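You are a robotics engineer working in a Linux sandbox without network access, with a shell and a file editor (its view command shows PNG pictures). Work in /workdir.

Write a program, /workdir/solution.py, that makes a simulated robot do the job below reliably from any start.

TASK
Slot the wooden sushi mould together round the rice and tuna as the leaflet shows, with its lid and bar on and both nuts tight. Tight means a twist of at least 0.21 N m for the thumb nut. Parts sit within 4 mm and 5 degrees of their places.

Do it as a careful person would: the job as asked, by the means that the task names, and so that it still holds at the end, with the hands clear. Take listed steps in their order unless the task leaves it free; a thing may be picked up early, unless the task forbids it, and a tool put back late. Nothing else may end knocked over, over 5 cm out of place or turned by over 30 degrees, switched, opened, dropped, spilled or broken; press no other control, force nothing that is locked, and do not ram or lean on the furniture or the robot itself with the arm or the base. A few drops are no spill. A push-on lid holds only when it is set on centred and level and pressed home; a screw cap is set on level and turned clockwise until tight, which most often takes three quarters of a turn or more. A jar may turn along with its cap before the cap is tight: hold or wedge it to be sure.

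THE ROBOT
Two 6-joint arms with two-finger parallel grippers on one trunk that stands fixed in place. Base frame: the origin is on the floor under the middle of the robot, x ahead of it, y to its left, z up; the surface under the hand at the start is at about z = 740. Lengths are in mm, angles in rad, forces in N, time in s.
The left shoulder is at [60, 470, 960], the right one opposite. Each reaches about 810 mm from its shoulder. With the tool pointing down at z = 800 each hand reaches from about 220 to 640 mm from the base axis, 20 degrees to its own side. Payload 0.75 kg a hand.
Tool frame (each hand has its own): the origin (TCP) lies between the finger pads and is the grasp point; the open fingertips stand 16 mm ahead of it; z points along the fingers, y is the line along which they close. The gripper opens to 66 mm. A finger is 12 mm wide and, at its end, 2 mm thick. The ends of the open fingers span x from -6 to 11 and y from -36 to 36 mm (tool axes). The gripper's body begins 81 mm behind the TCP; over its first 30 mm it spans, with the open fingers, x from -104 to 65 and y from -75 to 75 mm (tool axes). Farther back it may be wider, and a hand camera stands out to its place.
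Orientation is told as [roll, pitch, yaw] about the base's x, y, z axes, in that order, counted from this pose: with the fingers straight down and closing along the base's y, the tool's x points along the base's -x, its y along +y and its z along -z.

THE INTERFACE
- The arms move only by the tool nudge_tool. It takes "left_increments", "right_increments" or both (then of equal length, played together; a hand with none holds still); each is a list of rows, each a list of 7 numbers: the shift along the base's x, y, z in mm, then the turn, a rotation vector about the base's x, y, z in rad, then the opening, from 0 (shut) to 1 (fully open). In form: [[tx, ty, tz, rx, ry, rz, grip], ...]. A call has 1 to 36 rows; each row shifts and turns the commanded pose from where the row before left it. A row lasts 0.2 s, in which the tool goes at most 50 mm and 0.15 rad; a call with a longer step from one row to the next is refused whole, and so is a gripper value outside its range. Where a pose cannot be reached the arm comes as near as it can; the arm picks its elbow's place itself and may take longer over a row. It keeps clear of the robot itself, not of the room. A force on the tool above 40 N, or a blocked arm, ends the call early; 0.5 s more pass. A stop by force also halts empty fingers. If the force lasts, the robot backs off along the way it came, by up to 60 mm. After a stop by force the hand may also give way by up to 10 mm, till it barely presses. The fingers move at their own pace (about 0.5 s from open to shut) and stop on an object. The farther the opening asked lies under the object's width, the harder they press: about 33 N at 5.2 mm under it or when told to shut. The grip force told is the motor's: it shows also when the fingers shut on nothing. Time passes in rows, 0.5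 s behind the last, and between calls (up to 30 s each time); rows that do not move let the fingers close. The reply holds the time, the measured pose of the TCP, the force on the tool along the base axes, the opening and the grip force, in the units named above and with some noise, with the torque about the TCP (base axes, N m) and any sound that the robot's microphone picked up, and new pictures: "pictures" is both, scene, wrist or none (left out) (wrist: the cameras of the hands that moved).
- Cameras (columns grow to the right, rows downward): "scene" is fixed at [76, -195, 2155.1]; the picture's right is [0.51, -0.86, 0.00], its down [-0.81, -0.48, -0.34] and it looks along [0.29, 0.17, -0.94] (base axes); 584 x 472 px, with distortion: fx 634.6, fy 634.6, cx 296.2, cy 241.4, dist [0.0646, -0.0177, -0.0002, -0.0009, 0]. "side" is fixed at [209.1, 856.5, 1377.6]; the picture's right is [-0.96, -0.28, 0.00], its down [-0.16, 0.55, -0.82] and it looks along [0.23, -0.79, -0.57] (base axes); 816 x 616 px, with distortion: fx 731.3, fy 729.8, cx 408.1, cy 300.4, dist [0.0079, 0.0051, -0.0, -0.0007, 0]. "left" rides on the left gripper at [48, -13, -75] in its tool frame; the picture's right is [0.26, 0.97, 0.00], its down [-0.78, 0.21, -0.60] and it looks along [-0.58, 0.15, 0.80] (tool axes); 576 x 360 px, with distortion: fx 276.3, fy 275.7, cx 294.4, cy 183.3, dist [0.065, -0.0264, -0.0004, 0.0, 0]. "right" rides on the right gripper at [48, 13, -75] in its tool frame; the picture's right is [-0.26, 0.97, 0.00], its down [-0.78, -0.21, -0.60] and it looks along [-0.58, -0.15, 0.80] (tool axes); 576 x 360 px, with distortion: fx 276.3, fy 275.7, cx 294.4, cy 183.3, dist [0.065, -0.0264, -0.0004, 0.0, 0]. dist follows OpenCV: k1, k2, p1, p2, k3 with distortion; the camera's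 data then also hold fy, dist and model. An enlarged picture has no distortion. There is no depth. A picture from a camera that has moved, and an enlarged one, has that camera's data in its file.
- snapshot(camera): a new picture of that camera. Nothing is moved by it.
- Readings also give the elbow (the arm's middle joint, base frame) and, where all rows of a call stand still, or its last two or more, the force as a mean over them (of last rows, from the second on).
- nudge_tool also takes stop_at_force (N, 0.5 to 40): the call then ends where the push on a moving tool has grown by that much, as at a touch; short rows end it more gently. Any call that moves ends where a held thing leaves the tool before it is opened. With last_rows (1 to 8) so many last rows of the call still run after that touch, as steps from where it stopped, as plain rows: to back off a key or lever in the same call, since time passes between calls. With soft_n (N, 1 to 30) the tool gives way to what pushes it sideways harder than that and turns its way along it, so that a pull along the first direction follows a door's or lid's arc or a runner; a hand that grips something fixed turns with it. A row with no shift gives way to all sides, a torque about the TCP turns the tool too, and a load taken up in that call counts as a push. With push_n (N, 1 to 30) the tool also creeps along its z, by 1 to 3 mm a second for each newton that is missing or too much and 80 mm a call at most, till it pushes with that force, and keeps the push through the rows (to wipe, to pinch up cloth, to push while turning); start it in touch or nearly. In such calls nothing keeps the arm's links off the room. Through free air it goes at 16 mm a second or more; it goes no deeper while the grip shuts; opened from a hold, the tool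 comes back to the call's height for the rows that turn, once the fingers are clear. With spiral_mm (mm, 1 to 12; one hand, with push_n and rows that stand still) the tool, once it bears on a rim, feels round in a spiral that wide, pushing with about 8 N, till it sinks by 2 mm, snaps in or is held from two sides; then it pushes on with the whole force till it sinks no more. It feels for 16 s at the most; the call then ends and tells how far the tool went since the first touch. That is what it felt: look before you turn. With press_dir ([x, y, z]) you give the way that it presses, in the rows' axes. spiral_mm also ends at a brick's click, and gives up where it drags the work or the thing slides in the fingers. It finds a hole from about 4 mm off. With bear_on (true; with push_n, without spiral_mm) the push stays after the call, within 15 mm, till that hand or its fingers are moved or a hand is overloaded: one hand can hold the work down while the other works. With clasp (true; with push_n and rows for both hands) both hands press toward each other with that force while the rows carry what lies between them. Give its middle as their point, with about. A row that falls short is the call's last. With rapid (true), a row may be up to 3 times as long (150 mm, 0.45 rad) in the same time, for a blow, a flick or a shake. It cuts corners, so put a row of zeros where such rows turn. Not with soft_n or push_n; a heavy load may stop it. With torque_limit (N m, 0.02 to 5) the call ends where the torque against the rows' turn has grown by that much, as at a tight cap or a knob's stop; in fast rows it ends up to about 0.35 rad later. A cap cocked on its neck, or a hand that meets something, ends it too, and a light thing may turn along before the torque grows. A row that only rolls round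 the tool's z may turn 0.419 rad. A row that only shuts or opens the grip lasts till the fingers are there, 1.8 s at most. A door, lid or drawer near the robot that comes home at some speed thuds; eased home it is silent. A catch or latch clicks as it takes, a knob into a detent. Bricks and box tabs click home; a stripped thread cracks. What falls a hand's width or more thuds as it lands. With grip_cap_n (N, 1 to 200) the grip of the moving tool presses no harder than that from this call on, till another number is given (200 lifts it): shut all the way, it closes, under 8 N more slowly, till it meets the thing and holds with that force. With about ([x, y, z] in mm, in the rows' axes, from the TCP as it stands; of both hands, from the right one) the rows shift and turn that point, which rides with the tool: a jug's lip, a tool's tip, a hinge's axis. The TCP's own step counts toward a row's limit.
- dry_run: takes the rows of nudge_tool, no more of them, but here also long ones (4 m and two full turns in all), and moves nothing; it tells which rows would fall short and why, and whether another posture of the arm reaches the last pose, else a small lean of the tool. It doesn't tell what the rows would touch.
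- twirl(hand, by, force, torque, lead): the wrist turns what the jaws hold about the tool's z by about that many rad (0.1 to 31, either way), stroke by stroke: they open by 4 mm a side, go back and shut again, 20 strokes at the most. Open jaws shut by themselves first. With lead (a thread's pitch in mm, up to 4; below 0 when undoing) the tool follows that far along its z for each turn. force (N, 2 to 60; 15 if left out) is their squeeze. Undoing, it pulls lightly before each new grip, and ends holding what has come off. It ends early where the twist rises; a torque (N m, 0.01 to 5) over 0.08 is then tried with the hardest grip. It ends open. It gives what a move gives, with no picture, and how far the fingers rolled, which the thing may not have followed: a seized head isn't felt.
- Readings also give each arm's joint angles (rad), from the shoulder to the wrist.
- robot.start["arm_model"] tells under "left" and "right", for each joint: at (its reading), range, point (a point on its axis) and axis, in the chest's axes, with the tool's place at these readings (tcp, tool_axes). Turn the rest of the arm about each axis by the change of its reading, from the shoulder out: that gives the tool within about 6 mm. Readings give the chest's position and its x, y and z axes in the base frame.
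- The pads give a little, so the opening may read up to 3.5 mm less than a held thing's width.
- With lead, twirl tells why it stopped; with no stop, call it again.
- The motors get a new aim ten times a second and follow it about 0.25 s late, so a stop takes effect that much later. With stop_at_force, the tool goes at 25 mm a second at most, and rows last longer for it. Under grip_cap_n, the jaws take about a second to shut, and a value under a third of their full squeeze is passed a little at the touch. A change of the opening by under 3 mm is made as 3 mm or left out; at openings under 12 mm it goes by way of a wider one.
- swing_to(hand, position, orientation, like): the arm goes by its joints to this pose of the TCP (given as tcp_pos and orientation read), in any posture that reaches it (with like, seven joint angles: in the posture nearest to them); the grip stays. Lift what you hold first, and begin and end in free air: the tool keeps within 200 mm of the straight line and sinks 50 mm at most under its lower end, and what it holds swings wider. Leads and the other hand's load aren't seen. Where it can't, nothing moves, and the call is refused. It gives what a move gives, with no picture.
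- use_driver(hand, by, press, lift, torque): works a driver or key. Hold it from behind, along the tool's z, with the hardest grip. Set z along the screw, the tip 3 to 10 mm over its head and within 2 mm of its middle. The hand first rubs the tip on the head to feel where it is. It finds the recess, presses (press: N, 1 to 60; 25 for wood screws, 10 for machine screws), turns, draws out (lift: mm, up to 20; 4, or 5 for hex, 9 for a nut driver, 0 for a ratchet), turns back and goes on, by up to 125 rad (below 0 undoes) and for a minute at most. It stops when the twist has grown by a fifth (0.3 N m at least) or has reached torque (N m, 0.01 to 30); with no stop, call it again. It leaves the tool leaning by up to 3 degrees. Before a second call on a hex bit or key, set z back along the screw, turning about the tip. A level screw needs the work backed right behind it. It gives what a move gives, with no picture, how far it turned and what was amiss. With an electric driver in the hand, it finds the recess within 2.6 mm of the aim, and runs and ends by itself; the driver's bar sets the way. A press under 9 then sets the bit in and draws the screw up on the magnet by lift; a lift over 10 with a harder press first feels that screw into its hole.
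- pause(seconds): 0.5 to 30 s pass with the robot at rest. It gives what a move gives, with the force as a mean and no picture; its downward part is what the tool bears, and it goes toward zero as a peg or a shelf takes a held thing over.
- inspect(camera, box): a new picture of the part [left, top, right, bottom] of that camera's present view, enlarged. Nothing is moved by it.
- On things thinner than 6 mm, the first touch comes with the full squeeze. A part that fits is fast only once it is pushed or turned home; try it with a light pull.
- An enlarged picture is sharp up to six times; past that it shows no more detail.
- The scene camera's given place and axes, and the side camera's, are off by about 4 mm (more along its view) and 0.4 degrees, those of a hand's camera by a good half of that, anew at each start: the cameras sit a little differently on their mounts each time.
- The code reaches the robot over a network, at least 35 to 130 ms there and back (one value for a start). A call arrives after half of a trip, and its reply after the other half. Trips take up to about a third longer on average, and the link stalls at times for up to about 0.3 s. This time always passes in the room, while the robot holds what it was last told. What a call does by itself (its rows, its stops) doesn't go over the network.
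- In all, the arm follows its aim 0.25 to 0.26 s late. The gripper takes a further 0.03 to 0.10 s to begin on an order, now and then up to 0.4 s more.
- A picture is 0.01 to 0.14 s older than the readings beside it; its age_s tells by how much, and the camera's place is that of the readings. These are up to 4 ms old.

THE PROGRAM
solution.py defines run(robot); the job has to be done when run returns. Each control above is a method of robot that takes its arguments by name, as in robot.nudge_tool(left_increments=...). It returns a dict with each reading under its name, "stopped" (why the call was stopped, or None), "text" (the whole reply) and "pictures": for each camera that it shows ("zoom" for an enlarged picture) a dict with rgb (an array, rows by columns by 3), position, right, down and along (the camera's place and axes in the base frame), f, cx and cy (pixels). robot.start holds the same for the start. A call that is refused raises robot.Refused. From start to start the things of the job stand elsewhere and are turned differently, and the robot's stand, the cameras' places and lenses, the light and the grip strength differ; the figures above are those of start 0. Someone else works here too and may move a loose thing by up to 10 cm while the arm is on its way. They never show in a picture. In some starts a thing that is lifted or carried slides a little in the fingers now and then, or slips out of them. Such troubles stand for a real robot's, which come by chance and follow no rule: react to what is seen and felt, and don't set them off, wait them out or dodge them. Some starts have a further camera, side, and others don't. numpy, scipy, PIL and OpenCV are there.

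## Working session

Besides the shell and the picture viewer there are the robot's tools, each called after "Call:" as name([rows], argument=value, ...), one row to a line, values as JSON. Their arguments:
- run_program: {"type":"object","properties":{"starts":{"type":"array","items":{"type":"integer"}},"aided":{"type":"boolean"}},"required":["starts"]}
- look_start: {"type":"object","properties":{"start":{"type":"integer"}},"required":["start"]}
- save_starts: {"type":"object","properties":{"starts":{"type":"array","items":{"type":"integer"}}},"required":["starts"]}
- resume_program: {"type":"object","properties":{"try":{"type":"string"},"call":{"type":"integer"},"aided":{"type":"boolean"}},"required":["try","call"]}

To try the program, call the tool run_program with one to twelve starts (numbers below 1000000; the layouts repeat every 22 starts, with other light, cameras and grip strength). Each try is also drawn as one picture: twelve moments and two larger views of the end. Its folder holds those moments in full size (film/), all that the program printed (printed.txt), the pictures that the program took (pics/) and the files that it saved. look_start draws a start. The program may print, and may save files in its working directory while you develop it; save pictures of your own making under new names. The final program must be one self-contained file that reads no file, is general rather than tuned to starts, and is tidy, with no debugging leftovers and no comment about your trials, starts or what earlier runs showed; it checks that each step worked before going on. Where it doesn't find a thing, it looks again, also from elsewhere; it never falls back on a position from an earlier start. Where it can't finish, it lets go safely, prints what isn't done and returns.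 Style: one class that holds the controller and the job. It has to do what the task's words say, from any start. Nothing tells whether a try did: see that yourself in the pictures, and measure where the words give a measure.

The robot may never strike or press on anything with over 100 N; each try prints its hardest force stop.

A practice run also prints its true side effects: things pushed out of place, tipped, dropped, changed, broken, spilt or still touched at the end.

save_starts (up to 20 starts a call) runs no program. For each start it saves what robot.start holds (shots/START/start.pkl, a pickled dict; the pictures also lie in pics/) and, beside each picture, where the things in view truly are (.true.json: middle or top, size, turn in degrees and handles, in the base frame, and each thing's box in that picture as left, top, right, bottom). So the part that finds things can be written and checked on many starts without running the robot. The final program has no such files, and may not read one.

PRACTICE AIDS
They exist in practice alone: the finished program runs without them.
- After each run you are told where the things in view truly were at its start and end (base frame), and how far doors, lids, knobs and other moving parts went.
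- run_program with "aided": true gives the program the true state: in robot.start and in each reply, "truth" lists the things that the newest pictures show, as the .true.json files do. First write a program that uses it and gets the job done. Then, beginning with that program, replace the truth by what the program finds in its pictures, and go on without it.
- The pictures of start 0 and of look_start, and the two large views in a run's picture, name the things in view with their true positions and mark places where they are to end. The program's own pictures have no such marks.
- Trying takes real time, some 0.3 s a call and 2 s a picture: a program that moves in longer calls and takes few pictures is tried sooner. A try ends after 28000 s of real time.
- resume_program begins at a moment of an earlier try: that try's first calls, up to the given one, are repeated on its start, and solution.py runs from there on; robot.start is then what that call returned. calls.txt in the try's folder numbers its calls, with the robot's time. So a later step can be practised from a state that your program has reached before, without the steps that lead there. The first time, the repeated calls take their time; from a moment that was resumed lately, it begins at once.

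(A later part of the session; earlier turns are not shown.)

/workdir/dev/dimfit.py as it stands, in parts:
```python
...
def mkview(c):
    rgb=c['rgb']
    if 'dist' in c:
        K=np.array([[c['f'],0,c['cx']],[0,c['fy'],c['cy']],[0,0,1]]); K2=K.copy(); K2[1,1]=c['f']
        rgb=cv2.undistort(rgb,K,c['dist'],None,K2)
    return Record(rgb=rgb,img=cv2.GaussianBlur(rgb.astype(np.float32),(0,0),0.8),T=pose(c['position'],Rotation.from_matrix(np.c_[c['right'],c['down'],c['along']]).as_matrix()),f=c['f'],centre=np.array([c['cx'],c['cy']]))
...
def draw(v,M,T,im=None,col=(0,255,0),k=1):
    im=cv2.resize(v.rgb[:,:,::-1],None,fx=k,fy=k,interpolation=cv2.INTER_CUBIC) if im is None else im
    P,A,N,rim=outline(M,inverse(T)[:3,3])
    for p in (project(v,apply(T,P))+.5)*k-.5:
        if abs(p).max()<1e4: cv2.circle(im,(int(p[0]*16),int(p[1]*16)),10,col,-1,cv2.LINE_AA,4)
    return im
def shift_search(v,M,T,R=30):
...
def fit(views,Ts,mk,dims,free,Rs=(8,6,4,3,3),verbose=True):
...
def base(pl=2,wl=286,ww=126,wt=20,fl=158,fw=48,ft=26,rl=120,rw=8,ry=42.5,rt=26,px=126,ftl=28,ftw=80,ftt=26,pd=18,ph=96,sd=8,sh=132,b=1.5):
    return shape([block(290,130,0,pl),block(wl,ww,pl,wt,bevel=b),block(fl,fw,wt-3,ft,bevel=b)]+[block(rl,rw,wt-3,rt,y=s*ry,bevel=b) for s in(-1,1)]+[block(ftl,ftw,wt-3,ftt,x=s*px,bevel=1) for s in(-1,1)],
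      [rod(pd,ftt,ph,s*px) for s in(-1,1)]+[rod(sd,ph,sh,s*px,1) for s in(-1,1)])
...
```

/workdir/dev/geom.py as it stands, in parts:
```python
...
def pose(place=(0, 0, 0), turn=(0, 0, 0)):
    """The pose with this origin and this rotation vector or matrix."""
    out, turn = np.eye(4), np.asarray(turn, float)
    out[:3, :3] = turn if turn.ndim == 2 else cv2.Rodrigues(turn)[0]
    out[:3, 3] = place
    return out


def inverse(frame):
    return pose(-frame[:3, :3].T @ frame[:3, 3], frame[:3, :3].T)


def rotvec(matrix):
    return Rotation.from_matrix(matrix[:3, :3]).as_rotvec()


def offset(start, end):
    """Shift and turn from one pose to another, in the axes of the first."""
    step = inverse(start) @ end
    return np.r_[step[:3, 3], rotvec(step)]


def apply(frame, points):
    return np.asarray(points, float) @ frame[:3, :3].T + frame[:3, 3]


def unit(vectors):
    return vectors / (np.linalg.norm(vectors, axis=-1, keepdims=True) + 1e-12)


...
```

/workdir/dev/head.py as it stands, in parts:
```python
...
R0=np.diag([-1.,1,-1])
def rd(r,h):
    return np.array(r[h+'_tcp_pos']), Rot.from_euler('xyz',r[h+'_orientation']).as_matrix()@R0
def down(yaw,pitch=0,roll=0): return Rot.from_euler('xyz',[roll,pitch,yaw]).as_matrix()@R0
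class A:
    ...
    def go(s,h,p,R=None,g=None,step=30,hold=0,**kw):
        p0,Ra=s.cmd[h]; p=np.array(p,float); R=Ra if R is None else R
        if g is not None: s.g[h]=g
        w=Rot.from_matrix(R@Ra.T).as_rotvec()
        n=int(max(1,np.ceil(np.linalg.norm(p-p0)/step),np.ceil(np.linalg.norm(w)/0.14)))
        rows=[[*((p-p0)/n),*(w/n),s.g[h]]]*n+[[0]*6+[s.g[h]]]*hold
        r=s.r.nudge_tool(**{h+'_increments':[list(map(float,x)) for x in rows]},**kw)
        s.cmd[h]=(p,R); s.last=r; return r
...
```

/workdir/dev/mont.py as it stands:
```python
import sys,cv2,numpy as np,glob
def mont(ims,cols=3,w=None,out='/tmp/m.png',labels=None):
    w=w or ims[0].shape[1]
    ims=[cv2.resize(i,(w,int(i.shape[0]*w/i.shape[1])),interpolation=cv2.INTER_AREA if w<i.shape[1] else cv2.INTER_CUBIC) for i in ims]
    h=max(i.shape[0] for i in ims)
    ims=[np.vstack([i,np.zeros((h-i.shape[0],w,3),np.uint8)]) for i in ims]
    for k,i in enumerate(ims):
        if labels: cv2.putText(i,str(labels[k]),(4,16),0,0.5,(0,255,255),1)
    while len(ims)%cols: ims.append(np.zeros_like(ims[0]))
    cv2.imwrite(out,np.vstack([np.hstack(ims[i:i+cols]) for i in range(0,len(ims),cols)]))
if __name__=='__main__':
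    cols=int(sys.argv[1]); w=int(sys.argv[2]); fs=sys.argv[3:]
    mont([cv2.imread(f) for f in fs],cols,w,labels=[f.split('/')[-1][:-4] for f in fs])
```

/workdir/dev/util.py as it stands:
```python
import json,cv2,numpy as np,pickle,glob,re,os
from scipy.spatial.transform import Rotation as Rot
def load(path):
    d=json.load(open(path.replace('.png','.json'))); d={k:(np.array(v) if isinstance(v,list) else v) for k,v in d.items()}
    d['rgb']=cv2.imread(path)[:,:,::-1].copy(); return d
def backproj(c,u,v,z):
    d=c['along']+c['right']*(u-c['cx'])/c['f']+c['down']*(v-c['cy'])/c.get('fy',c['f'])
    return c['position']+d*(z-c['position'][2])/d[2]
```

View /tmp/m.png

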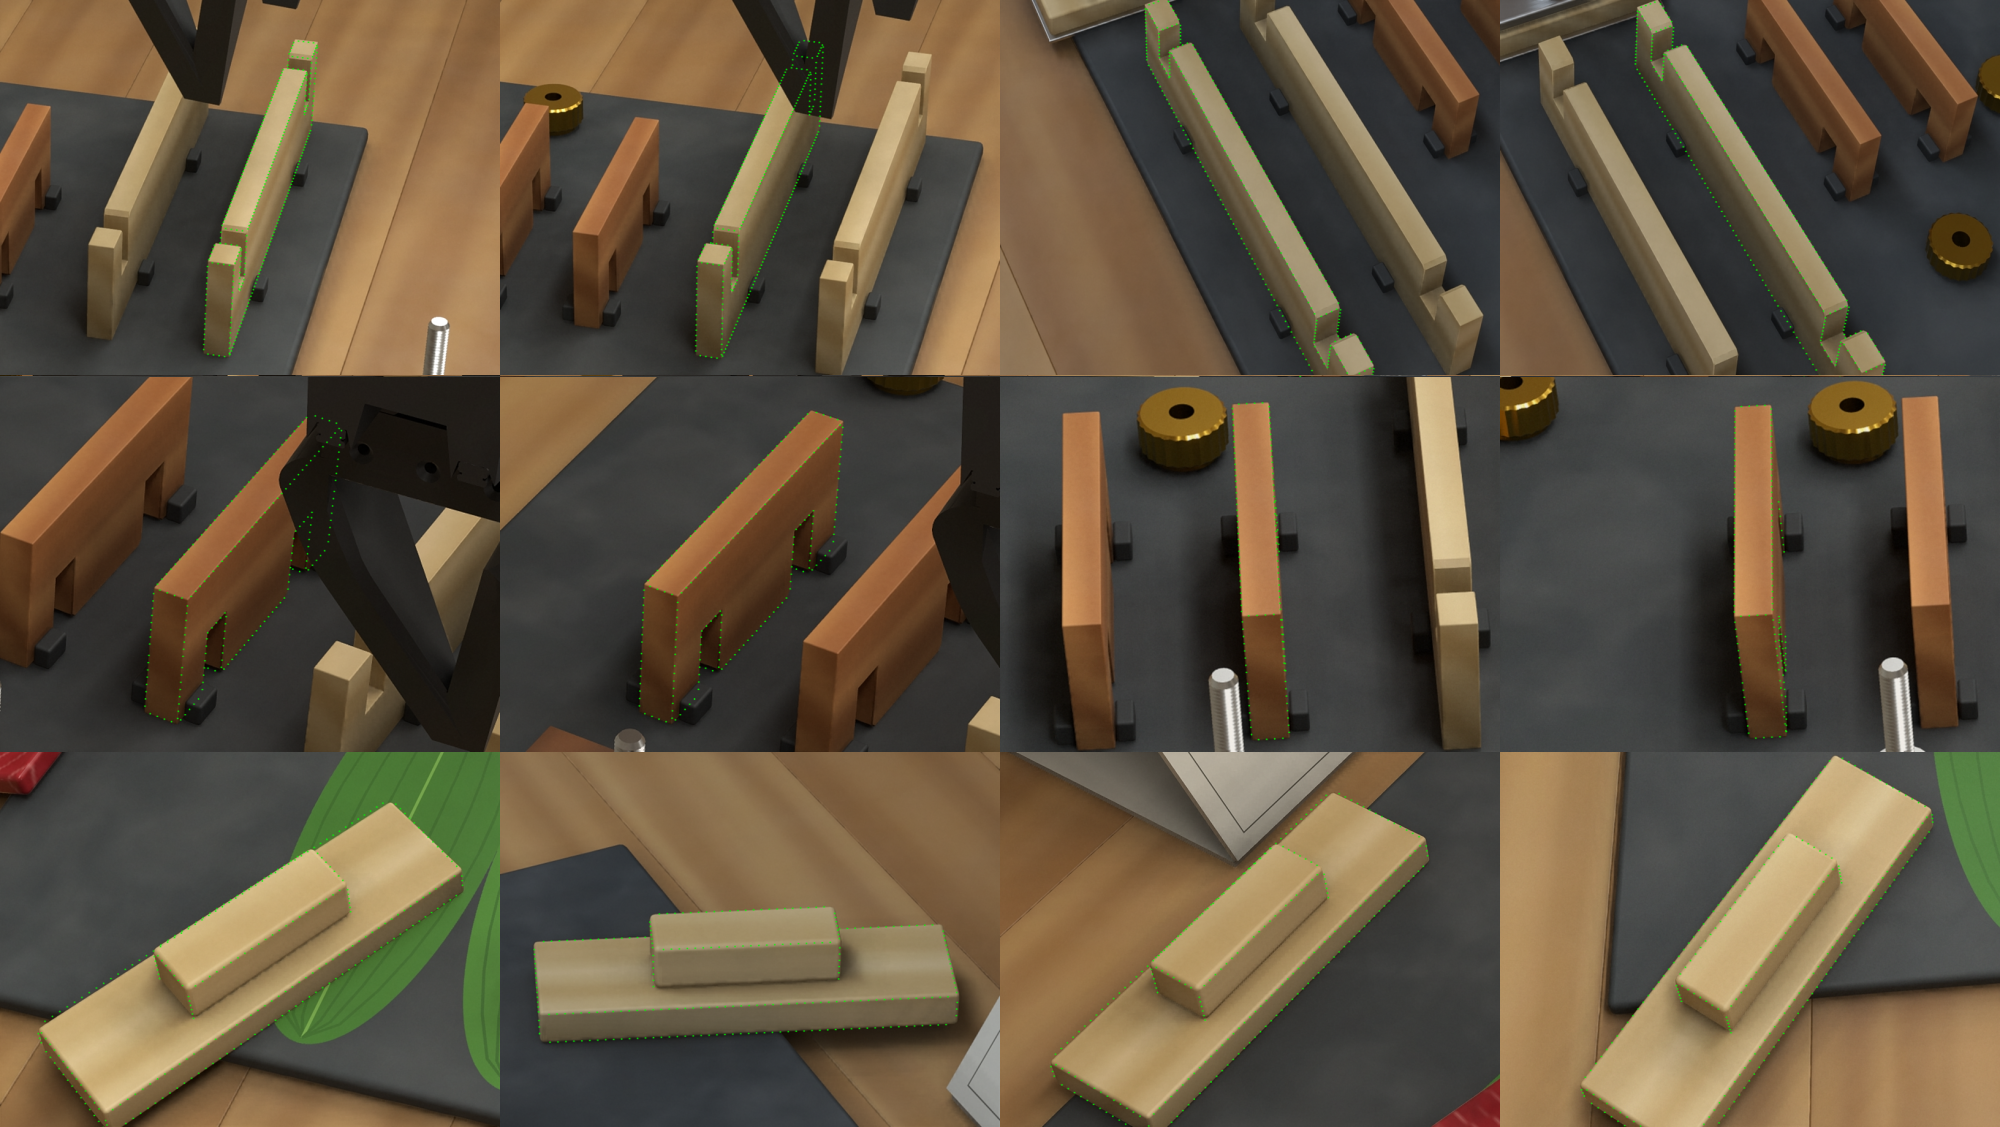

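```bash
cd /workdir
cat > /tmp/t.py <<'E'
import sys; sys.path.insert(0,'/workdir/dev')
from dimfit import *
import pickle
from mont import mont
from head import rd
L=pickle.load(open('runs/006_start7/log.pkl','rb'))
B=pose([452,20,749],[0,0,-np.pi/2]); D=dict(wl=288,ww=127,wt=19.5,fl=159,fw=49,ft=28,rw=10,ry=43,rt=27.5,px=126.2,ftt=27.3,pd=17)
M=base(**D); ims=[]
for i in (0,1,2,3,4,5,11,12,13,14,15):
    h,r,c=L[i]; v=mkview(c); p,R=rd(r,h); Tt=pose(p,R); C=inverse(Tt)@v.T
    T=shift_search(v,M,inverse(v.T)@B,36)
    Ts,_=fit([v],[T],base,D,[],(10,10,8,8,6,6,4,4,3,3,2,2),verbose=False)
    Tc=B@inverse(Ts[0]); Tt2=Tc@inverse(C)
    e=offset(Tt,Tt2)
    print(h,p.round(),'tool-frame',e[:3].round(1),np.degrees(e[3:]).round(2),'world',(Tt2[:3,3]-p).round(1),np.degrees(R@e[3:]).round(2),r[h+'_joint angles'])
    ims.append(draw(v,M,Ts[0]))
mont(ims,4,480)
print(C.round(3))
E
python3 /tmp/t.py
```

```text
right [340. -12. 960.] tool-frame [13.5  8.  10. ] [-1.75  0.44  0.23] world [-13.5   8.  -10. ] [ 1.75  0.45 -0.23] [1.023, 0.691, 0.0, 0.857, 0.0, 1.593, 1.019]
right [359. -72. 922.] tool-frame [ -6.7  13.9 -13.2] [-2.68  1.11 -1.  ] world [-2.1 15.4 13.1] [1.6  2.44 0.95] [0.923, 0.553, 0.0, 1.23, 0.009, 1.379, 0.319]
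right [ 411. -132.  921.] tool-frame [-6.8  6.6 -4.2] [-2.5 -4.6  3.8] world [-3.5  8.8  4.3] [ 5.06  0.61 -3.97] [0.761, 0.522, 0.0, 1.285, 0.016, 1.365, -0.44]
right [ 449. -163.  930.] tool-frame [-7.8  3.  -4.1] [-0.26 -5.34  3.66] world [-2.8  7.8  4.2] [ 5.25  0.22 -3.79] [0.661, 0.539, 0.0, 1.223, 0.017, 1.4, -0.906]
right [ 452. -162.  987.] tool-frame [-7.4  4.1 -4.6] [-0.19 -5.55  2.67] world [-3.9  7.5  4.7] [ 5.41  0.16 -2.94] [0.658, 0.55, 0.0, 1.016, 0.019, 1.623, -0.916]
right [ 410. -213.  896.] tool-frame [-6.5  7.  -1.1] [-2.52 -4.81  3.66] world [-4.1  8.7 -0.1] [ 4.97 -0.14 -4.26] [0.67, 0.487, 0.0, 1.445, -0.079, 1.408, -0.508]
left [340.  83. 961.] tool-frame [ 5.7 -9.6 -3.5] [ 3.   -0.89  1.04] world [-5.7 -9.6  3.5] [-3.   -0.89 -1.04] [0.946, 0.438, 0.0, 1.285, 0.0, 1.417, 0.946]
left [361. 142. 923.] tool-frame [-0.1 -9.4 -3.7] [ 1.43 -2.91  0.72] world [-5.1 -7.9  3.7] [-2.84 -1.59 -0.68] [0.826, 0.374, 0.0, 1.52, 0.009, 1.269, 0.223]
left [410. 202. 923.] tool-frame [-3.7 -5.  -3.5] [-1.38 -3.52  0.82] world [-3.2 -5.3  3.5] [-2.8  -2.56 -0.75] [0.648, 0.361, 0.0, 1.538, 0.016, 1.271, -0.557]
left [448. 233. 930.] tool-frame [-3.3 -2.5 -4.9] [-2.81 -2.56  0.9 ] world [-2.3 -3.3  5. ] [-2.58 -2.81 -0.82] [0.543, 0.403, 0.0, 1.449, 0.014, 1.318, -1.031]
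left [451. 232. 989.] tool-frame [-4.4 -2.6 -5.5] [-2.76 -2.53  1.17] world [-2.3 -4.5  5.6] [-2.58 -2.75 -1.08] [0.541, 0.386, 0.0, 1.274, 0.014, 1.529, -1.031]
[[  0.255  -0.777  -0.576  47.808]
 [  0.967   0.205   0.152 -12.499]
 [ -0.     -0.595   0.803 -75.01 ]
 [  0.      0.      0.      1.   ]]
```

View /tmp/m.png

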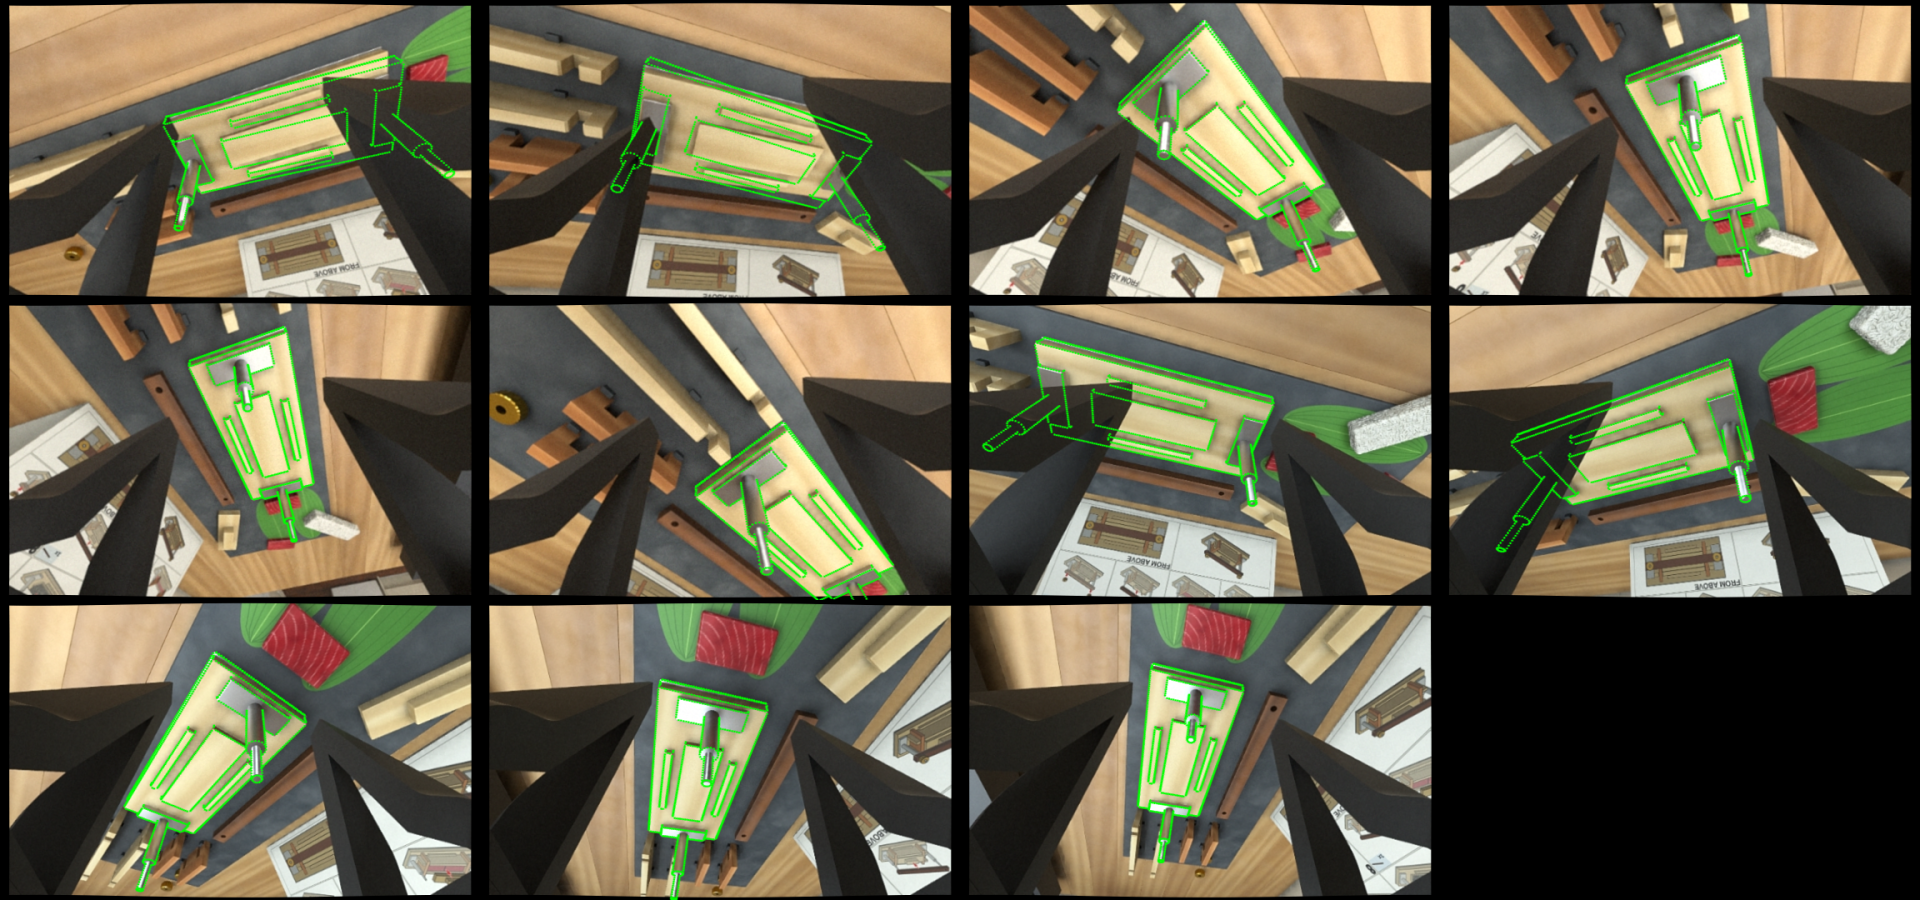

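```bash
cd /workdir; cat > dev/kin.py <<'E'
import sys; sys.path.insert(0,'/workdir/dev')
from geom import *
DOWN=np.diag([-1.,1,-1])
J6=[0,1,3,4,5,6]
def chain(start,h):
    m=start['arm_model'][h]; o=np.array(start['chest position'])
    return Record(at=np.array(m['at'])[J6],point=np.array(m['point'])[J6]+o,axis=unit(np.array(m['axis'])[J6]),rng=np.array(m['range'])[J6],tool=pose(np.array(m['tcp'])+o,Rotation.from_matrix(np.array(m['tool_axes']).T).as_matrix()))
def fk(c,q):
    T=np.eye(4); ax=[];pt=[]
    for a,p,d in zip(c.axis,c.point,q-c.at):
        ax.append(T[:3,:3]@a); pt.append(apply(T,p)); R=cv2.Rodrigues(a*d)[0]
        T=T@pose(p-R@p,R)
    T=T@c.tool; ax=np.array(ax); pt=np.array(pt)
    return T,np.vstack([np.cross(ax,T[:3,3]-pt).T,ax.T]),pt
def ik(c,T,q):
    q=np.array(q,float)
    for i in range(40):
        F,J,_=fk(c,q); e=np.r_[T[:3,3]-F[:3,3],rotvec(T[:3,:3]@F[:3,:3].T)]
        W=np.array([1,1,1,200,200,200.]); d=np.linalg.solve((J*W[:,None]).T@(J*W[:,None])+1e-1*np.eye(6),(J*W[:,None]).T@(e*W)); q+=d*min(1,.3/max(abs(d).max(),1e-9))
        if abs(d).max()<1e-7: break
    return q
def rdT(r,h): return pose(r[h+'_tcp_pos'],Rotation.from_euler('xyz',r[h+'_orientation']).as_matrix()@DOWN)
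def rdq(r,h): return np.array(r[h+'_joint angles'])[J6]
E
python3 - <<'E'
import sys; sys.path.insert(0,'/workdir/dev')
from kin import *
import pickle
np.set_printoptions(suppress=True,linewidth=160)
st=pickle.load(open('shots/7/start.pkl','rb'))
for h,r,c in pickle.load(open('runs/006_start7/log.pkl','rb'))[::2]:
    ch=chain(st,h); e=offset(fk(ch,rdq(r,h))[0],rdT(r,h)); print(h,e[:3].round(2),np.degrees(e[3:]).round(2),(1000*(ik(ch,rdT(r,h),rdq(r,h))-rdq(r,h))).round(1))
for s in range(0,8):
    st=pickle.load(open(f'shots/{s}/start.pkl','rb'))
    for h in('left','right'):
        ch=chain(st,h); p=ch.point; print(s,h,st[h+'_orientation'],st[h+'_tcp_pos'],np.linalg.norm(p[2]-p[1]).round(1),np.linalg.norm(p[4]-p[2]).round(1),np.linalg.norm(ch.tool[:3,3]-p[4]).round(1),st[h+'_joint angles'])
E
```

```text
right [-0.01 -0.22 -0.1 ] [ 0.02  0.06 -0.06] [-0.5 -0.  -0.3  0.7  1.2 -1.4]
right [-0.11 -0.25 -0.23] [-0.05 -0.07  0.04] [-0.9  0.  -0.8  1.4  0.1 -0.4]
right [ 0.11  0.12 -0.24] [ 0.02  0.05 -0.  ] [ 0.3 -0.4 -0.1 -0.9  0.9  0.2]
right [-0.07  0.36  0.21] [-0.07  0.02 -0.07] [ 0.   0.9 -0.3  1.4 -1.2 -2. ]
right [-0.15 -0.65 -0.12] [-0.01 -0.01  0.06] [ 0.1  1.7 -3.1  0.1  1.5  1.2]
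right [ 0.03 -0.11  0.1 ] [-0.07 -0.    0.03] [-0.5 -1.1  2.5  0.9 -2.  -0. ]
left [-0.19  0.35 -0.73] [-0.03 -0.06 -0.02] [-0.5 -0.9 -1.1 -0.8  1.2  0. ]
left [ 0.33  0.42 -0.45] [-0.02 -0.02 -0.02] [-1.2 -0.1 -1.4  0.1  1.1 -0.8]
left [-0.5  -0.21 -0.14] [-0.06  0.01  0.06] [ 0.5  1.7 -2.6 -1.1  1.6  0.1]
left [-0.18 -0.07 -0.02] [0.01 0.04 0.09] [-0.2  1.  -1.9  0.5  1.5 -1.9]
0 left [0.012, 0.009, -0.004] [305.5, 178.7, 1069.9] 305.9 300.0 199.7 [0.871, 0.084, 0.0, 1.436, 0.0, 1.637, 0.867]
0 right [-0.012, 0.007, 0.006] [274.5, -88.8, 1074.8] 305.8 300.0 199.7 [1.058, 0.293, 0.0, 1.129, 0.0, 1.735, 1.052]
1 left [0.009, 0.01, -0.001] [352.6, 223.7, 1041.7] 305.8 300.0 199.7 [0.7, 0.087, 0.0, 1.525, 0.0, 1.545, 0.696]
1 right [-0.012, 0.009, 0.005] [279.6, -70.8, 1047.4] 305.8 300.0 199.7 [1.066, 0.354, 0.0, 1.127, 0.002, 1.676, 1.061]
2 left [0.014, 0.009, -0.002] [334.8, 112.1, 1021.1] 305.9 300.0 199.7 [0.916, 0.333, 0.0, 1.246, -0.002, 1.578, 0.915]
2 right [-0.01, 0.01, 0.003] [323.3, -140.1, 1001.3] 305.8 300.1 199.8 [0.897, 0.234, 0.0, 1.461, 0.002, 1.463, 0.89]
3 left [0.007, 0.014, -0.003] [436.9, 320.3, 1016.8] 305.8 300.0 199.7 [0.379, 0.171, 0.0, 1.496, -0.002, 1.489, 0.375]
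3 right [-0.014, 0.011, 0.004] [348.8, -48.9, 1022.5] 305.9 300.0 199.7 [0.969, 0.599, 0.0, 0.812, 0.002, 1.751, 0.965]
4 left [0.011, 0.01, -0.002] [335.1, 249.3, 1050.3] 305.9 300.0 199.7 [0.675, -0.012, 0.0, 1.618, 0.0, 1.552, 0.672]
4 right [-0.012, 0.012, 0.005] [342.0, -81.6, 1030.4] 305.9 300.0 199.7 [0.942, 0.454, 0.0, 1.03, 0.003, 1.677, 0.935]
5 left [0.01, 0.012, -0.003] [367.8, 196.6, 1000.2] 305.8 300.0 199.7 [0.726, 0.201, 0.0, 1.511, 0.0, 1.447, 0.723]
5 right [-0.014, 0.005, 0.004] [275.2, -86.8, 1053.4] 305.8 300.0 199.7 [1.059, 0.291, 0.0, 1.203, -0.002, 1.663, 1.056]
6 left [0.011, 0.012, -0.002] [330.5, 256.0, 1089.4] 305.8 300.0 199.7 [0.668, -0.033, 0.0, 1.513, 0.0, 1.677, 0.667]
6 right [-0.014, 0.011, 0.005] [343.6, -77.2, 1000.7] 305.9 300.1 199.7 [0.946, 0.466, 0.0, 1.108, 0.0, 1.585, 0.939]
7 left [0.012, 0.01, -0.003] [327.2, 133.8, 1052.8] 305.9 300.1 199.8 [0.899, 0.255, 0.0, 1.26, 0.0, 1.644, 0.895]
7 right [-0.012, 0.011, 0.002] [377.2, -178.1, 1008.7] 305.9 300.0 199.7 [0.744, 0.264, 0.0, 1.393, 0.0, 1.501, 0.74]
```

```bash
cd /workdir; cat > solution.py <<'E'
import sys; sys.path.insert(0,'/workdir/dev')
from kin import *
from head import A,down
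import pickle
def run(robot):
    a=A(robot); L=[]
    for h in('left','right'): a.cmd[h]=(a.cmd[h][0],down(0))
    a.go('left',[250,470,1050])
    h='right'; ch=chain(robot.start,h)
    for P,yaw in(([275,-30,930],1.57),([400,-300,900],0)):
        a.go(h,P,down(yaw),hold=3)
        q0=ik(ch,pose(*a.cmd[h]),rdq(a.last,h))
        for j in range(6):
            q=q0.copy(); s={1:.004,2:.004}.get(j,.003)
            for d in [s*8]+[s]*3+[-s]*12+[s]*9+[-s*8]:
                q[j]+=d; T=fk(ch,q)[0]; r=a.go(h,T[:3,3],T[:3,:3],hold=1)
                L.append((j,q.copy(),rdT(r,h),rdq(r,h),r[h+'_contact_force'],r[h+'_moment'],r['time']))
    for g in (1,.7,.45,.18,0):
        a.go(h,[260,-420,900],down(0),g=g,hold=5); robot.snapshot(camera=h); print(g,a.last[h+'_finger_gap'])
    pickle.dump(L,open('log.pkl','wb'))
E
```

```text
(no output)
```

Call:
run_program(starts=[7])

```text
start 7: the program ran to its end; ended at 348 s after 325 calls; force stops 0; side effects: none; picture: runs/008_start7/film.png
truly, at the start (base frame, mm): mould base middle [452.0, 20.0, 815.0], turned -90.0 degrees; rice bar middle [362.0, 347.0, 761.0], turned -50.0 degrees; tuna slice middle [499.0, 392.0, 754.0], turned 162.0 degrees; tuna slice middle [460.0, 220.0, 754.0], turned 1.0 degrees; long wall middle [392.0, -260.0, 774.0], turned -90.0 degrees; long wall middle [447.0, -260.0, 774.0], turned -90.0 degrees; end wall middle [507.0, -215.0, 774.0], turned -90.0 degrees; end wall middle [562.0, -215.0, 774.0], turned -90.0 degrees; mould lid middle [608.0, 273.0, 765.0], turned -112.0 degrees; clamp bar middle [567.0, 20.0, 756.0], turned -90.0 degrees; thumb nut middle [578.0, -313.0, 757.0], turned -77.0 degrees; thumb nut middle [585.0, -423.0, 748.0], turned 110.0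 degrees; black cutting board middle [507.0, 20.0, 748.0], turned -90.0 degrees
truly, at the end (base frame, mm): mould base middle [452.0, 20.0, 815.0], turned -90.0 degrees; rice bar middle [362.0, 347.0, 761.0], turned -50.0 degrees; tuna slice middle [499.0, 392.0, 754.0], turned 162.0 degrees; tuna slice middle [460.0, 220.0, 754.0], turned 1.0 degrees; long wall middle [392.0, -260.0, 774.0], turned -90.0 degrees; long wall middle [447.0, -260.0, 774.0], turned -90.0 degrees; end wall middle [507.0, -215.0, 774.0], turned -90.0 degrees; end wall middle [562.0, -215.0, 774.0], turned -90.0 degrees; mould lid middle [608.0, 273.0, 765.0], turned -112.0 degrees; clamp bar middle [567.0, 20.0, 756.0], turned -90.0 degrees; thumb nut middle [578.0, -313.0, 757.0], turned -77.0 degrees; thumb nut middle [585.0, -423.0, 748.0], turned 110.0 degrees
1 66.0
0.7 46.1
0.45 29.9
0.18 12.1
0 0.0
```

```bash
cd /workdir; python3 - <<'E'
import sys; sys.path.insert(0,'/workdir/dev')
from kin import *
import pickle
np.set_printoptions(suppress=True,linewidth=220,precision=1)
L=pickle.load(open('runs/008_start7/log.pkl','rb')); ch=chain(pickle.load(open('shots/7/start.pkl','rb')),'right')
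for b in range(12):
    S=L[26*b:26*b+26]; j=S[0][0]
    qm=np.array([ik(ch,s[2],s[3]) for s in S]); qc=np.array([s[1] for s in S])
    tau=np.array([fk(ch,q)[1].T@np.r_[s[4],np.array(s[5])*1000]/1000 for q,s in zip(qm,S)])
    print('J',j,'q-qc',np.round(1000*(qm-qc)[:,j]).astype(int))
    print('    move',np.round(1000*(qm-qm[0])[:,j],1))
    if b<6: print('     tau',tau[:,j].round(1))
E
python3 dev/mont.py 3 576 runs/008_start7/pics/3*_right.png
```

```text
J 0 q-qc [-5 -6 -7 -8 -5 -1  0  0  0  1  0 -1  1  0  3  2 -1 -5 -6 -8 -8 -9 -9 -8 -7 -3]
    move [  0.    2.2   4.    6.4   6.5   6.8   4.8   1.8  -1.2  -3.3  -6.8 -10.8 -12.  -15.9 -15.8 -20.  -20.1 -20.5 -18.7 -18.1 -14.4 -12.9  -9.5  -5.4  -2.1 -22.1]
     tau [-0.4  0.   0.  -0.2  0.   0.3  0.1 -0.   0.1  0.2  0.1  0.1 -0.3  0.2 -0.  -0.   0.4 -0.1  0.2 -0.2  0.4  0.2 -0.4 -0.5  0.4 -0.2]
J 1 q-qc [ 0 -2 -7  0  5 10 15 19 22 26 28 30 25 30 34 32 27 23 19 13  9  5  2  1  1 31]
    move [ 0.   1.7  1.  12.3 13.3 14.  14.5 14.7 14.2 13.5 11.5  9.6  1.2  1.5  1.5 -4.5 -5.4 -5.2 -5.2 -7.  -7.3 -7.3 -6.2 -2.9  0.6 -1.2]
     tau [-0.9 -0.7 -1.4  0.5  0.8 -0.   0.9  0.8  1.4  0.8 -0.5  1.1  0.5  1.3  1.7  1.4  0.5 -0.1  0.6  0.2  0.9 -0.2  0.  -0.5 -0.4  0.9]
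J 2 q-qc [-13 -16 -11 -10  -5  -2  -7  -7  -4   0  -3 -12  -9 -10  -8  -7 -11 -16 -18 -18 -14 -15 -16 -17 -12   3]
    move [  0.    1.3  10.5  15.3  16.1  15.1   6.    1.6   1.4   0.8  -5.7 -18.9 -19.9 -25.1 -26.7 -29.9 -30.4 -30.8 -29.2 -25.3 -17.1 -14.1 -11.   -8.5   0.8 -16.3]
     tau [-3.3 -3.4 -2.5 -2.1 -0.9  1.3  2.1  1.7  0.7 -0.7  1.4  0.2  1.9  1.1  1.1  1.5 -0.6 -0.2 -2.1 -2.2 -2.5 -0.1 -2.8 -1.4 -2.6  1.4]
J 3 q-qc [ 1 -2  4  1  4  8 11  6  9  6  9  5  3  6  8 11  8  5  2  2 -1  0 -3 -4 -1  3]
    move [  0.   -0.    8.6   8.6   8.6   9.5   9.5   1.3   1.3  -4.2  -4.2 -11.1 -16.6 -16.6 -17.5 -17.5 -17.5 -17.5 -17.5 -14.7 -14.7 -10.2 -10.2  -8.8  -2.4 -22.1]
     tau [-0.1 -0.2 -0.2 -0.1 -0.1  0.  -0.1  0.1 -0.1  0.  -0.1  0.1  0.1  0.1 -0.   0.1  0.1 -0.1 -0.1 -0.1 -0.  -0.   0.  -0.1 -0.1 -0.1]
J 4 q-qc [10 13 14 14 19 22 21 25 28 29 25 28 28 24 27 24 21 16 13 23 21 18 17 14 20 21]
    move [  0.    5.8  10.4  13.1  15.2  15.5  11.3  12.   12.    9.8   3.4   3.4  -0.   -6.8  -7.1 -13.  -12.8 -14.7 -14.9  -1.6  -1.   -0.7   1.    0.7  10.3 -13.2]
     tau [-0.7 -0.6 -0.6 -0.  -0.1  0.1 -0.6  0.9  0.5  0.4 -0.5 -0.2  0.9 -0.3 -0.4 -0.3 -0.8 -0.6 -0.5  1.4  0.8  0.2 -0.1 -1.1  0.1 -0.4]
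J 5 q-qc [-11 -14  -6  -9  -7  -4  -1  -8  -5  -2  -2   1  -5  -2  -8  -5  -8 -11 -10 -13 -16 -13 -16 -10 -13  -5]
    move [  0.    0.2  11.1  11.1  10.2  10.2  10.2  -0.1  -0.1   0.5  -2.9  -2.9 -11.8 -11.6 -20.8 -20.9 -20.8 -20.8 -16.2 -16.2 -16.2 -10.3 -10.3  -1.7  -1.7 -17.7]
     tau [-0.  -0.   0.  -0.  -0.   0.   0.   0.   0.   0.  -0.   0.  -0.   0.  -0.  -0.  -0.  -0.  -0.1 -0.   0.  -0.  -0.  -0.  -0.  -0. ]
J 0 q-qc [-4 -4 -3 -2  1  4  6  4  5  3  2  5  4  5  7  3  1 -2 -3 -3 -3 -2 -2 -2 -3  4]
    move [  0.    3.1   7.3  11.3  11.4  11.4  10.7   4.9   3.5  -1.9  -5.6  -5.8  -9.6 -11.8 -13.1 -19.4 -18.6 -18.5 -16.7 -13.7 -10.9  -6.8  -4.   -0.9   1.4 -15.4]
J 1 q-qc [ -8  -8  -4  -8  -3   1   5   9  13  14  17  15  17  19  19  16  12   6   2  -2  -5  -8  -9 -12  -7  14]
    move [  0.    4.1  12.4  12.6  13.1  13.   13.   13.2  13.   10.3   9.9   3.3   1.5  -0.4  -4.8 -11.3 -11.7 -13.1 -13.5 -13.6 -12.4 -12.   -9.   -7.4   1.7  -9.9]
J 2 q-qc [-18 -12 -13 -11  -7  -3   1   1   2   1   3   2  -2   1   6   1  -3  -7  -8  -6  -7  -6  -4  -8  -5   2]
    move [  0.   10.2  12.9  19.   19.6  19.5  19.3  15.3  12.5   7.5   5.3   0.1  -7.7  -9.3  -8.  -16.7 -16.5 -16.7 -13.5  -8.1  -4.9   0.1   5.9   6.5  13.5 -11.7]
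J 3 q-qc [-6 -5 -8  0  3  5  1  2  5 -1  2  5 -1  1  4  0 -5 -8 -2 -5  1 -2 -5 -8 -3  3]
    move [  0.    4.1   4.1  14.6  14.6  13.6   7.1   5.1   5.1  -4.5  -4.5  -4.5 -13.6 -14.1 -14.2 -21.4 -22.9 -22.9 -14.3 -14.3  -5.7  -5.7  -5.6  -5.6   2.5 -15.2]
J 4 q-qc [10 17 14 11 14 17 20 21 24 18 21 22 24 22 23 27 22 19 16 13 14 11 15 12 11 21]
    move [  0.    9.6  10.    9.8   9.8  10.2   9.2   8.    8.1  -1.2  -1.2  -3.7  -4.5  -8.9 -10.9 -10.5 -12.5 -12.5 -12.2 -12.3  -8.4  -8.5  -1.   -1.1   0.4 -13.8]
J 5 q-qc [ -4  -7  -6  -9  -6  -3   0   3  -2   0   3   0   3   6   0   3   0  -3  -2  -7 -10 -10  -8  -9 -12  -3]
    move [  0.    0.1   3.9   3.8   4.    4.    4.1   4.   -4.6  -4.7  -4.7 -11.6 -11.4 -11.4 -20.2 -20.2 -20.2 -20.  -16.1 -17.9 -17.9 -14.8  -9.9  -8.1  -8.1 -22.9]
```

View /tmp/m.png

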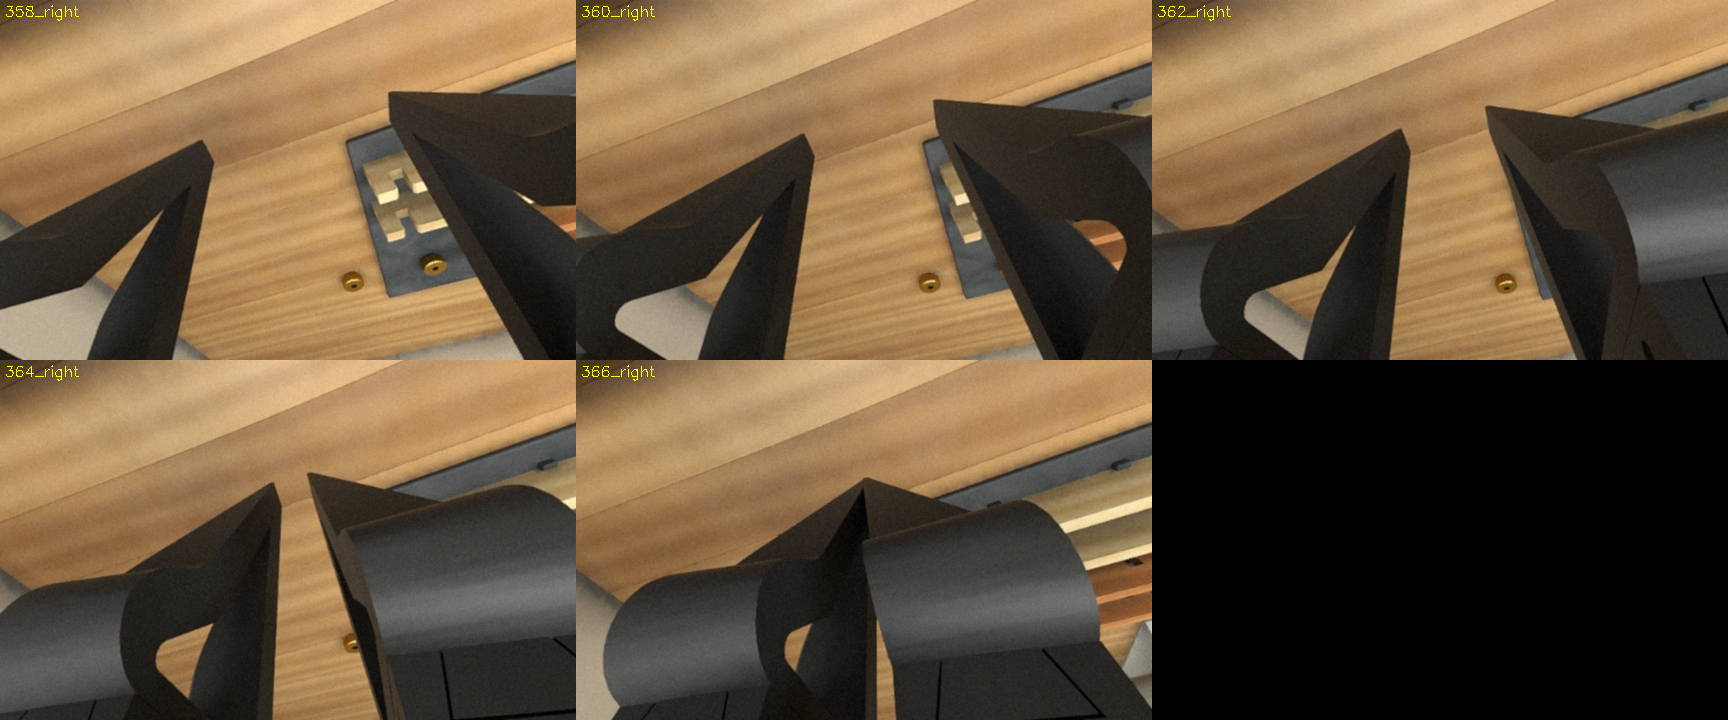

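```bash
cd /workdir; cat >> dev/kin.py <<'E'
def play(robot,a,h,Ts,g=None,**kw):
    rows=[]; p0,R0=a.cmd[h]
    if g is not None: a.g[h]=g
    for T in Ts:
        rows.append([*map(float,T[:3,3]-p0),*map(float,rotvec(T[:3,:3]@R0.T)),a.g[h]]); p0,R0=T[:3,3],T[:3,:3]
    r=robot.nudge_tool(**{h+'_increments':rows},**kw); a.cmd[h]=(p0,R0); a.last=r; return r
E
cat > solution.py <<'E'
import sys; sys.path.insert(0,'/workdir/dev')
from kin import *
from head import A,down
import pickle
def run(robot):
    np.set_printoptions(suppress=True,linewidth=200,precision=2)
    a=A(robot); rng=np.random.default_rng(0)
    for h in('left','right'): a.cmd[h]=(a.cmd[h][0],down(0))
    a.go('left',[250,470,1050])
    h='right'; ch=chain(robot.start,h)
    P=np.array([275,-30,850.]); a.go(h,[275,-30,950],down(1.57)); a.go(h,P,hold=3)
    q0=ik(ch,pose(*a.cmd[h]),rdq(a.last,h))
    dq=ik(ch,pose(P+[0,0,10],down(1.57)),q0)-q0; print(q0,dq*1000)
    up=np.array([1,np.sign(dq[1]),np.sign(dq[2]),1,np.sign(dq[4]),1])
    band=np.array([4,16,9,6,7,6.])*1e-3
    back=up*(2*band+.012)
    V={'fast':[back,back,0*back],
       'two':[back,back,back/2,0*back],
       'ease':[back,back]+[back*k for k in(.6,.35,.18,.07,0)],
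       'slow':[back,back]+[back*k for k in np.linspace(1,0,10)],
       'dith':[up*(band+.01)*k*(-1)**i for i,k in enumerate(np.linspace(1,0,14))],
       'dith2':[up*(band+.01)*k*(-1)**(i//2) for i,k in enumerate(np.linspace(1,0,24))],
       'dith3':[up*(2*band+.01)*k*(-1)**i for i,k in enumerate(np.linspace(1,0,30))],
       }
    for n,path in V.items():
        E=[];Q=[];C=[]
        for i in range(12):
            T=pose(P+rng.uniform(-2,2,3),down(1.57+rng.uniform(-.01,.01))); q=ik(ch,T,q0)
            r=play(robot,a,h,[fk(ch,q+d)[0] for d in path]+[T]*2); M=rdT(r,h)
            E.append(np.r_[M[:3,3]-T[:3,3],np.degrees(rotvec(M[:3,:3]@T[:3,:3].T))]); Q.append(1000*(ik(ch,M,q)-q))
            if i<3: r=robot.pause(seconds=3); C.append(rdT(r,h)[:3,3]-M[:3,3])
        print(n,'mean',np.mean(E,0),'sd',np.std(E,0),'qsd',np.std(Q,0).round(1),'creep',np.abs(C).max(0))
E
```

```text
(no output)
```

Call:
run_program(starts=[7])

```text
start 7: the program crashed; ended at 303 s after 94 calls; force stops 0; side effects: none; picture: runs/009_start7/film.png
truly, at the start (base frame, mm): mould base middle [452.0, 20.0, 815.0], turned -90.0 degrees; rice bar middle [362.0, 347.0, 761.0], turned -50.0 degrees; tuna slice middle [499.0, 392.0, 754.0], turned 162.0 degrees; tuna slice middle [460.0, 220.0, 754.0], turned 1.0 degrees; long wall middle [392.0, -260.0, 774.0], turned -90.0 degrees; long wall middle [447.0, -260.0, 774.0], turned -90.0 degrees; end wall middle [507.0, -215.0, 774.0], turned -90.0 degrees; end wall middle [562.0, -215.0, 774.0], turned -90.0 degrees; mould lid middle [608.0, 273.0, 765.0], turned -112.0 degrees; clamp bar middle [567.0, 20.0, 756.0], turned -90.0 degrees; thumb nut middle [578.0, -313.0, 757.0], turned -77.0 degrees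; thumb nut middle [585.0, -423.0, 748.0], turned 110.0 degrees; black cutting board middle [507.0, 20.0, 748.0], turned -90.0 degrees
truly, at the end (base frame, mm): mould base middle [452.0, 20.0, 815.0], turned -90.0 degrees; rice bar middle [362.0, 347.0, 761.0], turned -50.0 degrees; tuna slice middle [499.0, 392.0, 754.0], turned 162.0 degrees; tuna slice middle [460.0, 220.0, 754.0], turned 1.0 degrees; long wall middle [392.0, -260.0, 774.0], turned -90.0 degrees; long wall middle [447.0, -260.0, 774.0], turned -90.0 degrees; end wall middle [507.0, -215.0, 774.0], turned -90.0 degrees; end wall middle [562.0, -215.0, 774.0], turned -90.0 degrees; mould lid middle [608.0, 273.0, 765.0], turned -112.0 degrees; clamp bar middle [567.0, 20.0, 756.0], turned -90.0 degrees; thumb nut middle [578.0, -313.0, 757.0], turned -77.0 degrees; thumb nut middle [585.0, -423.0, 748.0], turned 110.0 degrees; black cutting board middle [507.0, 20.0, 748.0], turned -90.0 degrees
[ 1.12  0.59  1.41 -0.    1.14 -0.45] [  0.   -14.24 -11.04   0.01  25.28  -0.01]
fast mean [-0.31 -0.96  4.84 -0.22  0.44  0.08] sd [1.47 0.67 0.8  0.09 0.08 0.17] qsd [2.8 3.  4.6 1.4 3.  4.1] creep [0.3 0.6 1. ]
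two mean [-1.02 -0.57  3.83 -0.2   0.42  0.13] sd [0.96 0.77 0.58 0.06 0.11 0.12] qsd [2.2 1.8 4.  1.9 3.  4.1] creep [0.2 0.6 1.9]
ease mean [-1.43 -0.27  3.43 -0.18  0.43  0.31] sd [0.5  0.6  0.62 0.11 0.14 0.1 ] qsd [1.5 3.4 4.7 1.8 3.7 3.1] creep [0.2 0.5 1. ]
slow mean [-0.55  0.02  3.28 -0.39  0.47  0.35] sd [0.61 0.34 0.53 0.15 0.12 0.14] qsd [1.8 2.  3.4 2.8 3.8 2.7] creep [0.2 0.5 0.8]
dith mean [-0.06 -2.47 -3.23 -1.37  0.83  0.38] sd [0.72 0.75 1.12 0.14 0.13 0.12] qsd [1.1 2.7 3.  1.4 3.7 2.5] creep [0.2 0.4 0.3]
dith2 mean [-1.3  -3.64 -4.98 -1.6   0.97  0.46] sd [0.83 0.8  0.93 0.18 0.11 0.15] qsd [1.1 2.8 4.4 1.2 3.7 2.6] creep [0.1 0.2 0.4]
Traceback (most recent call last):
  File "solution.py", line 29, in run
    r=play(robot,a,h,[fk(ch,q+d)[0] for d in path]+[T]*2); M=rdT(r,h)
  File "/workdir/dev/kin.py", line 29, in play
    r=robot.nudge_tool(**{h+'_increments':rows},**kw); a.cmd[h]=(p0,R0); a.last=r; return r
Refused: row 2 steps farther than a row can; nothing moved
```

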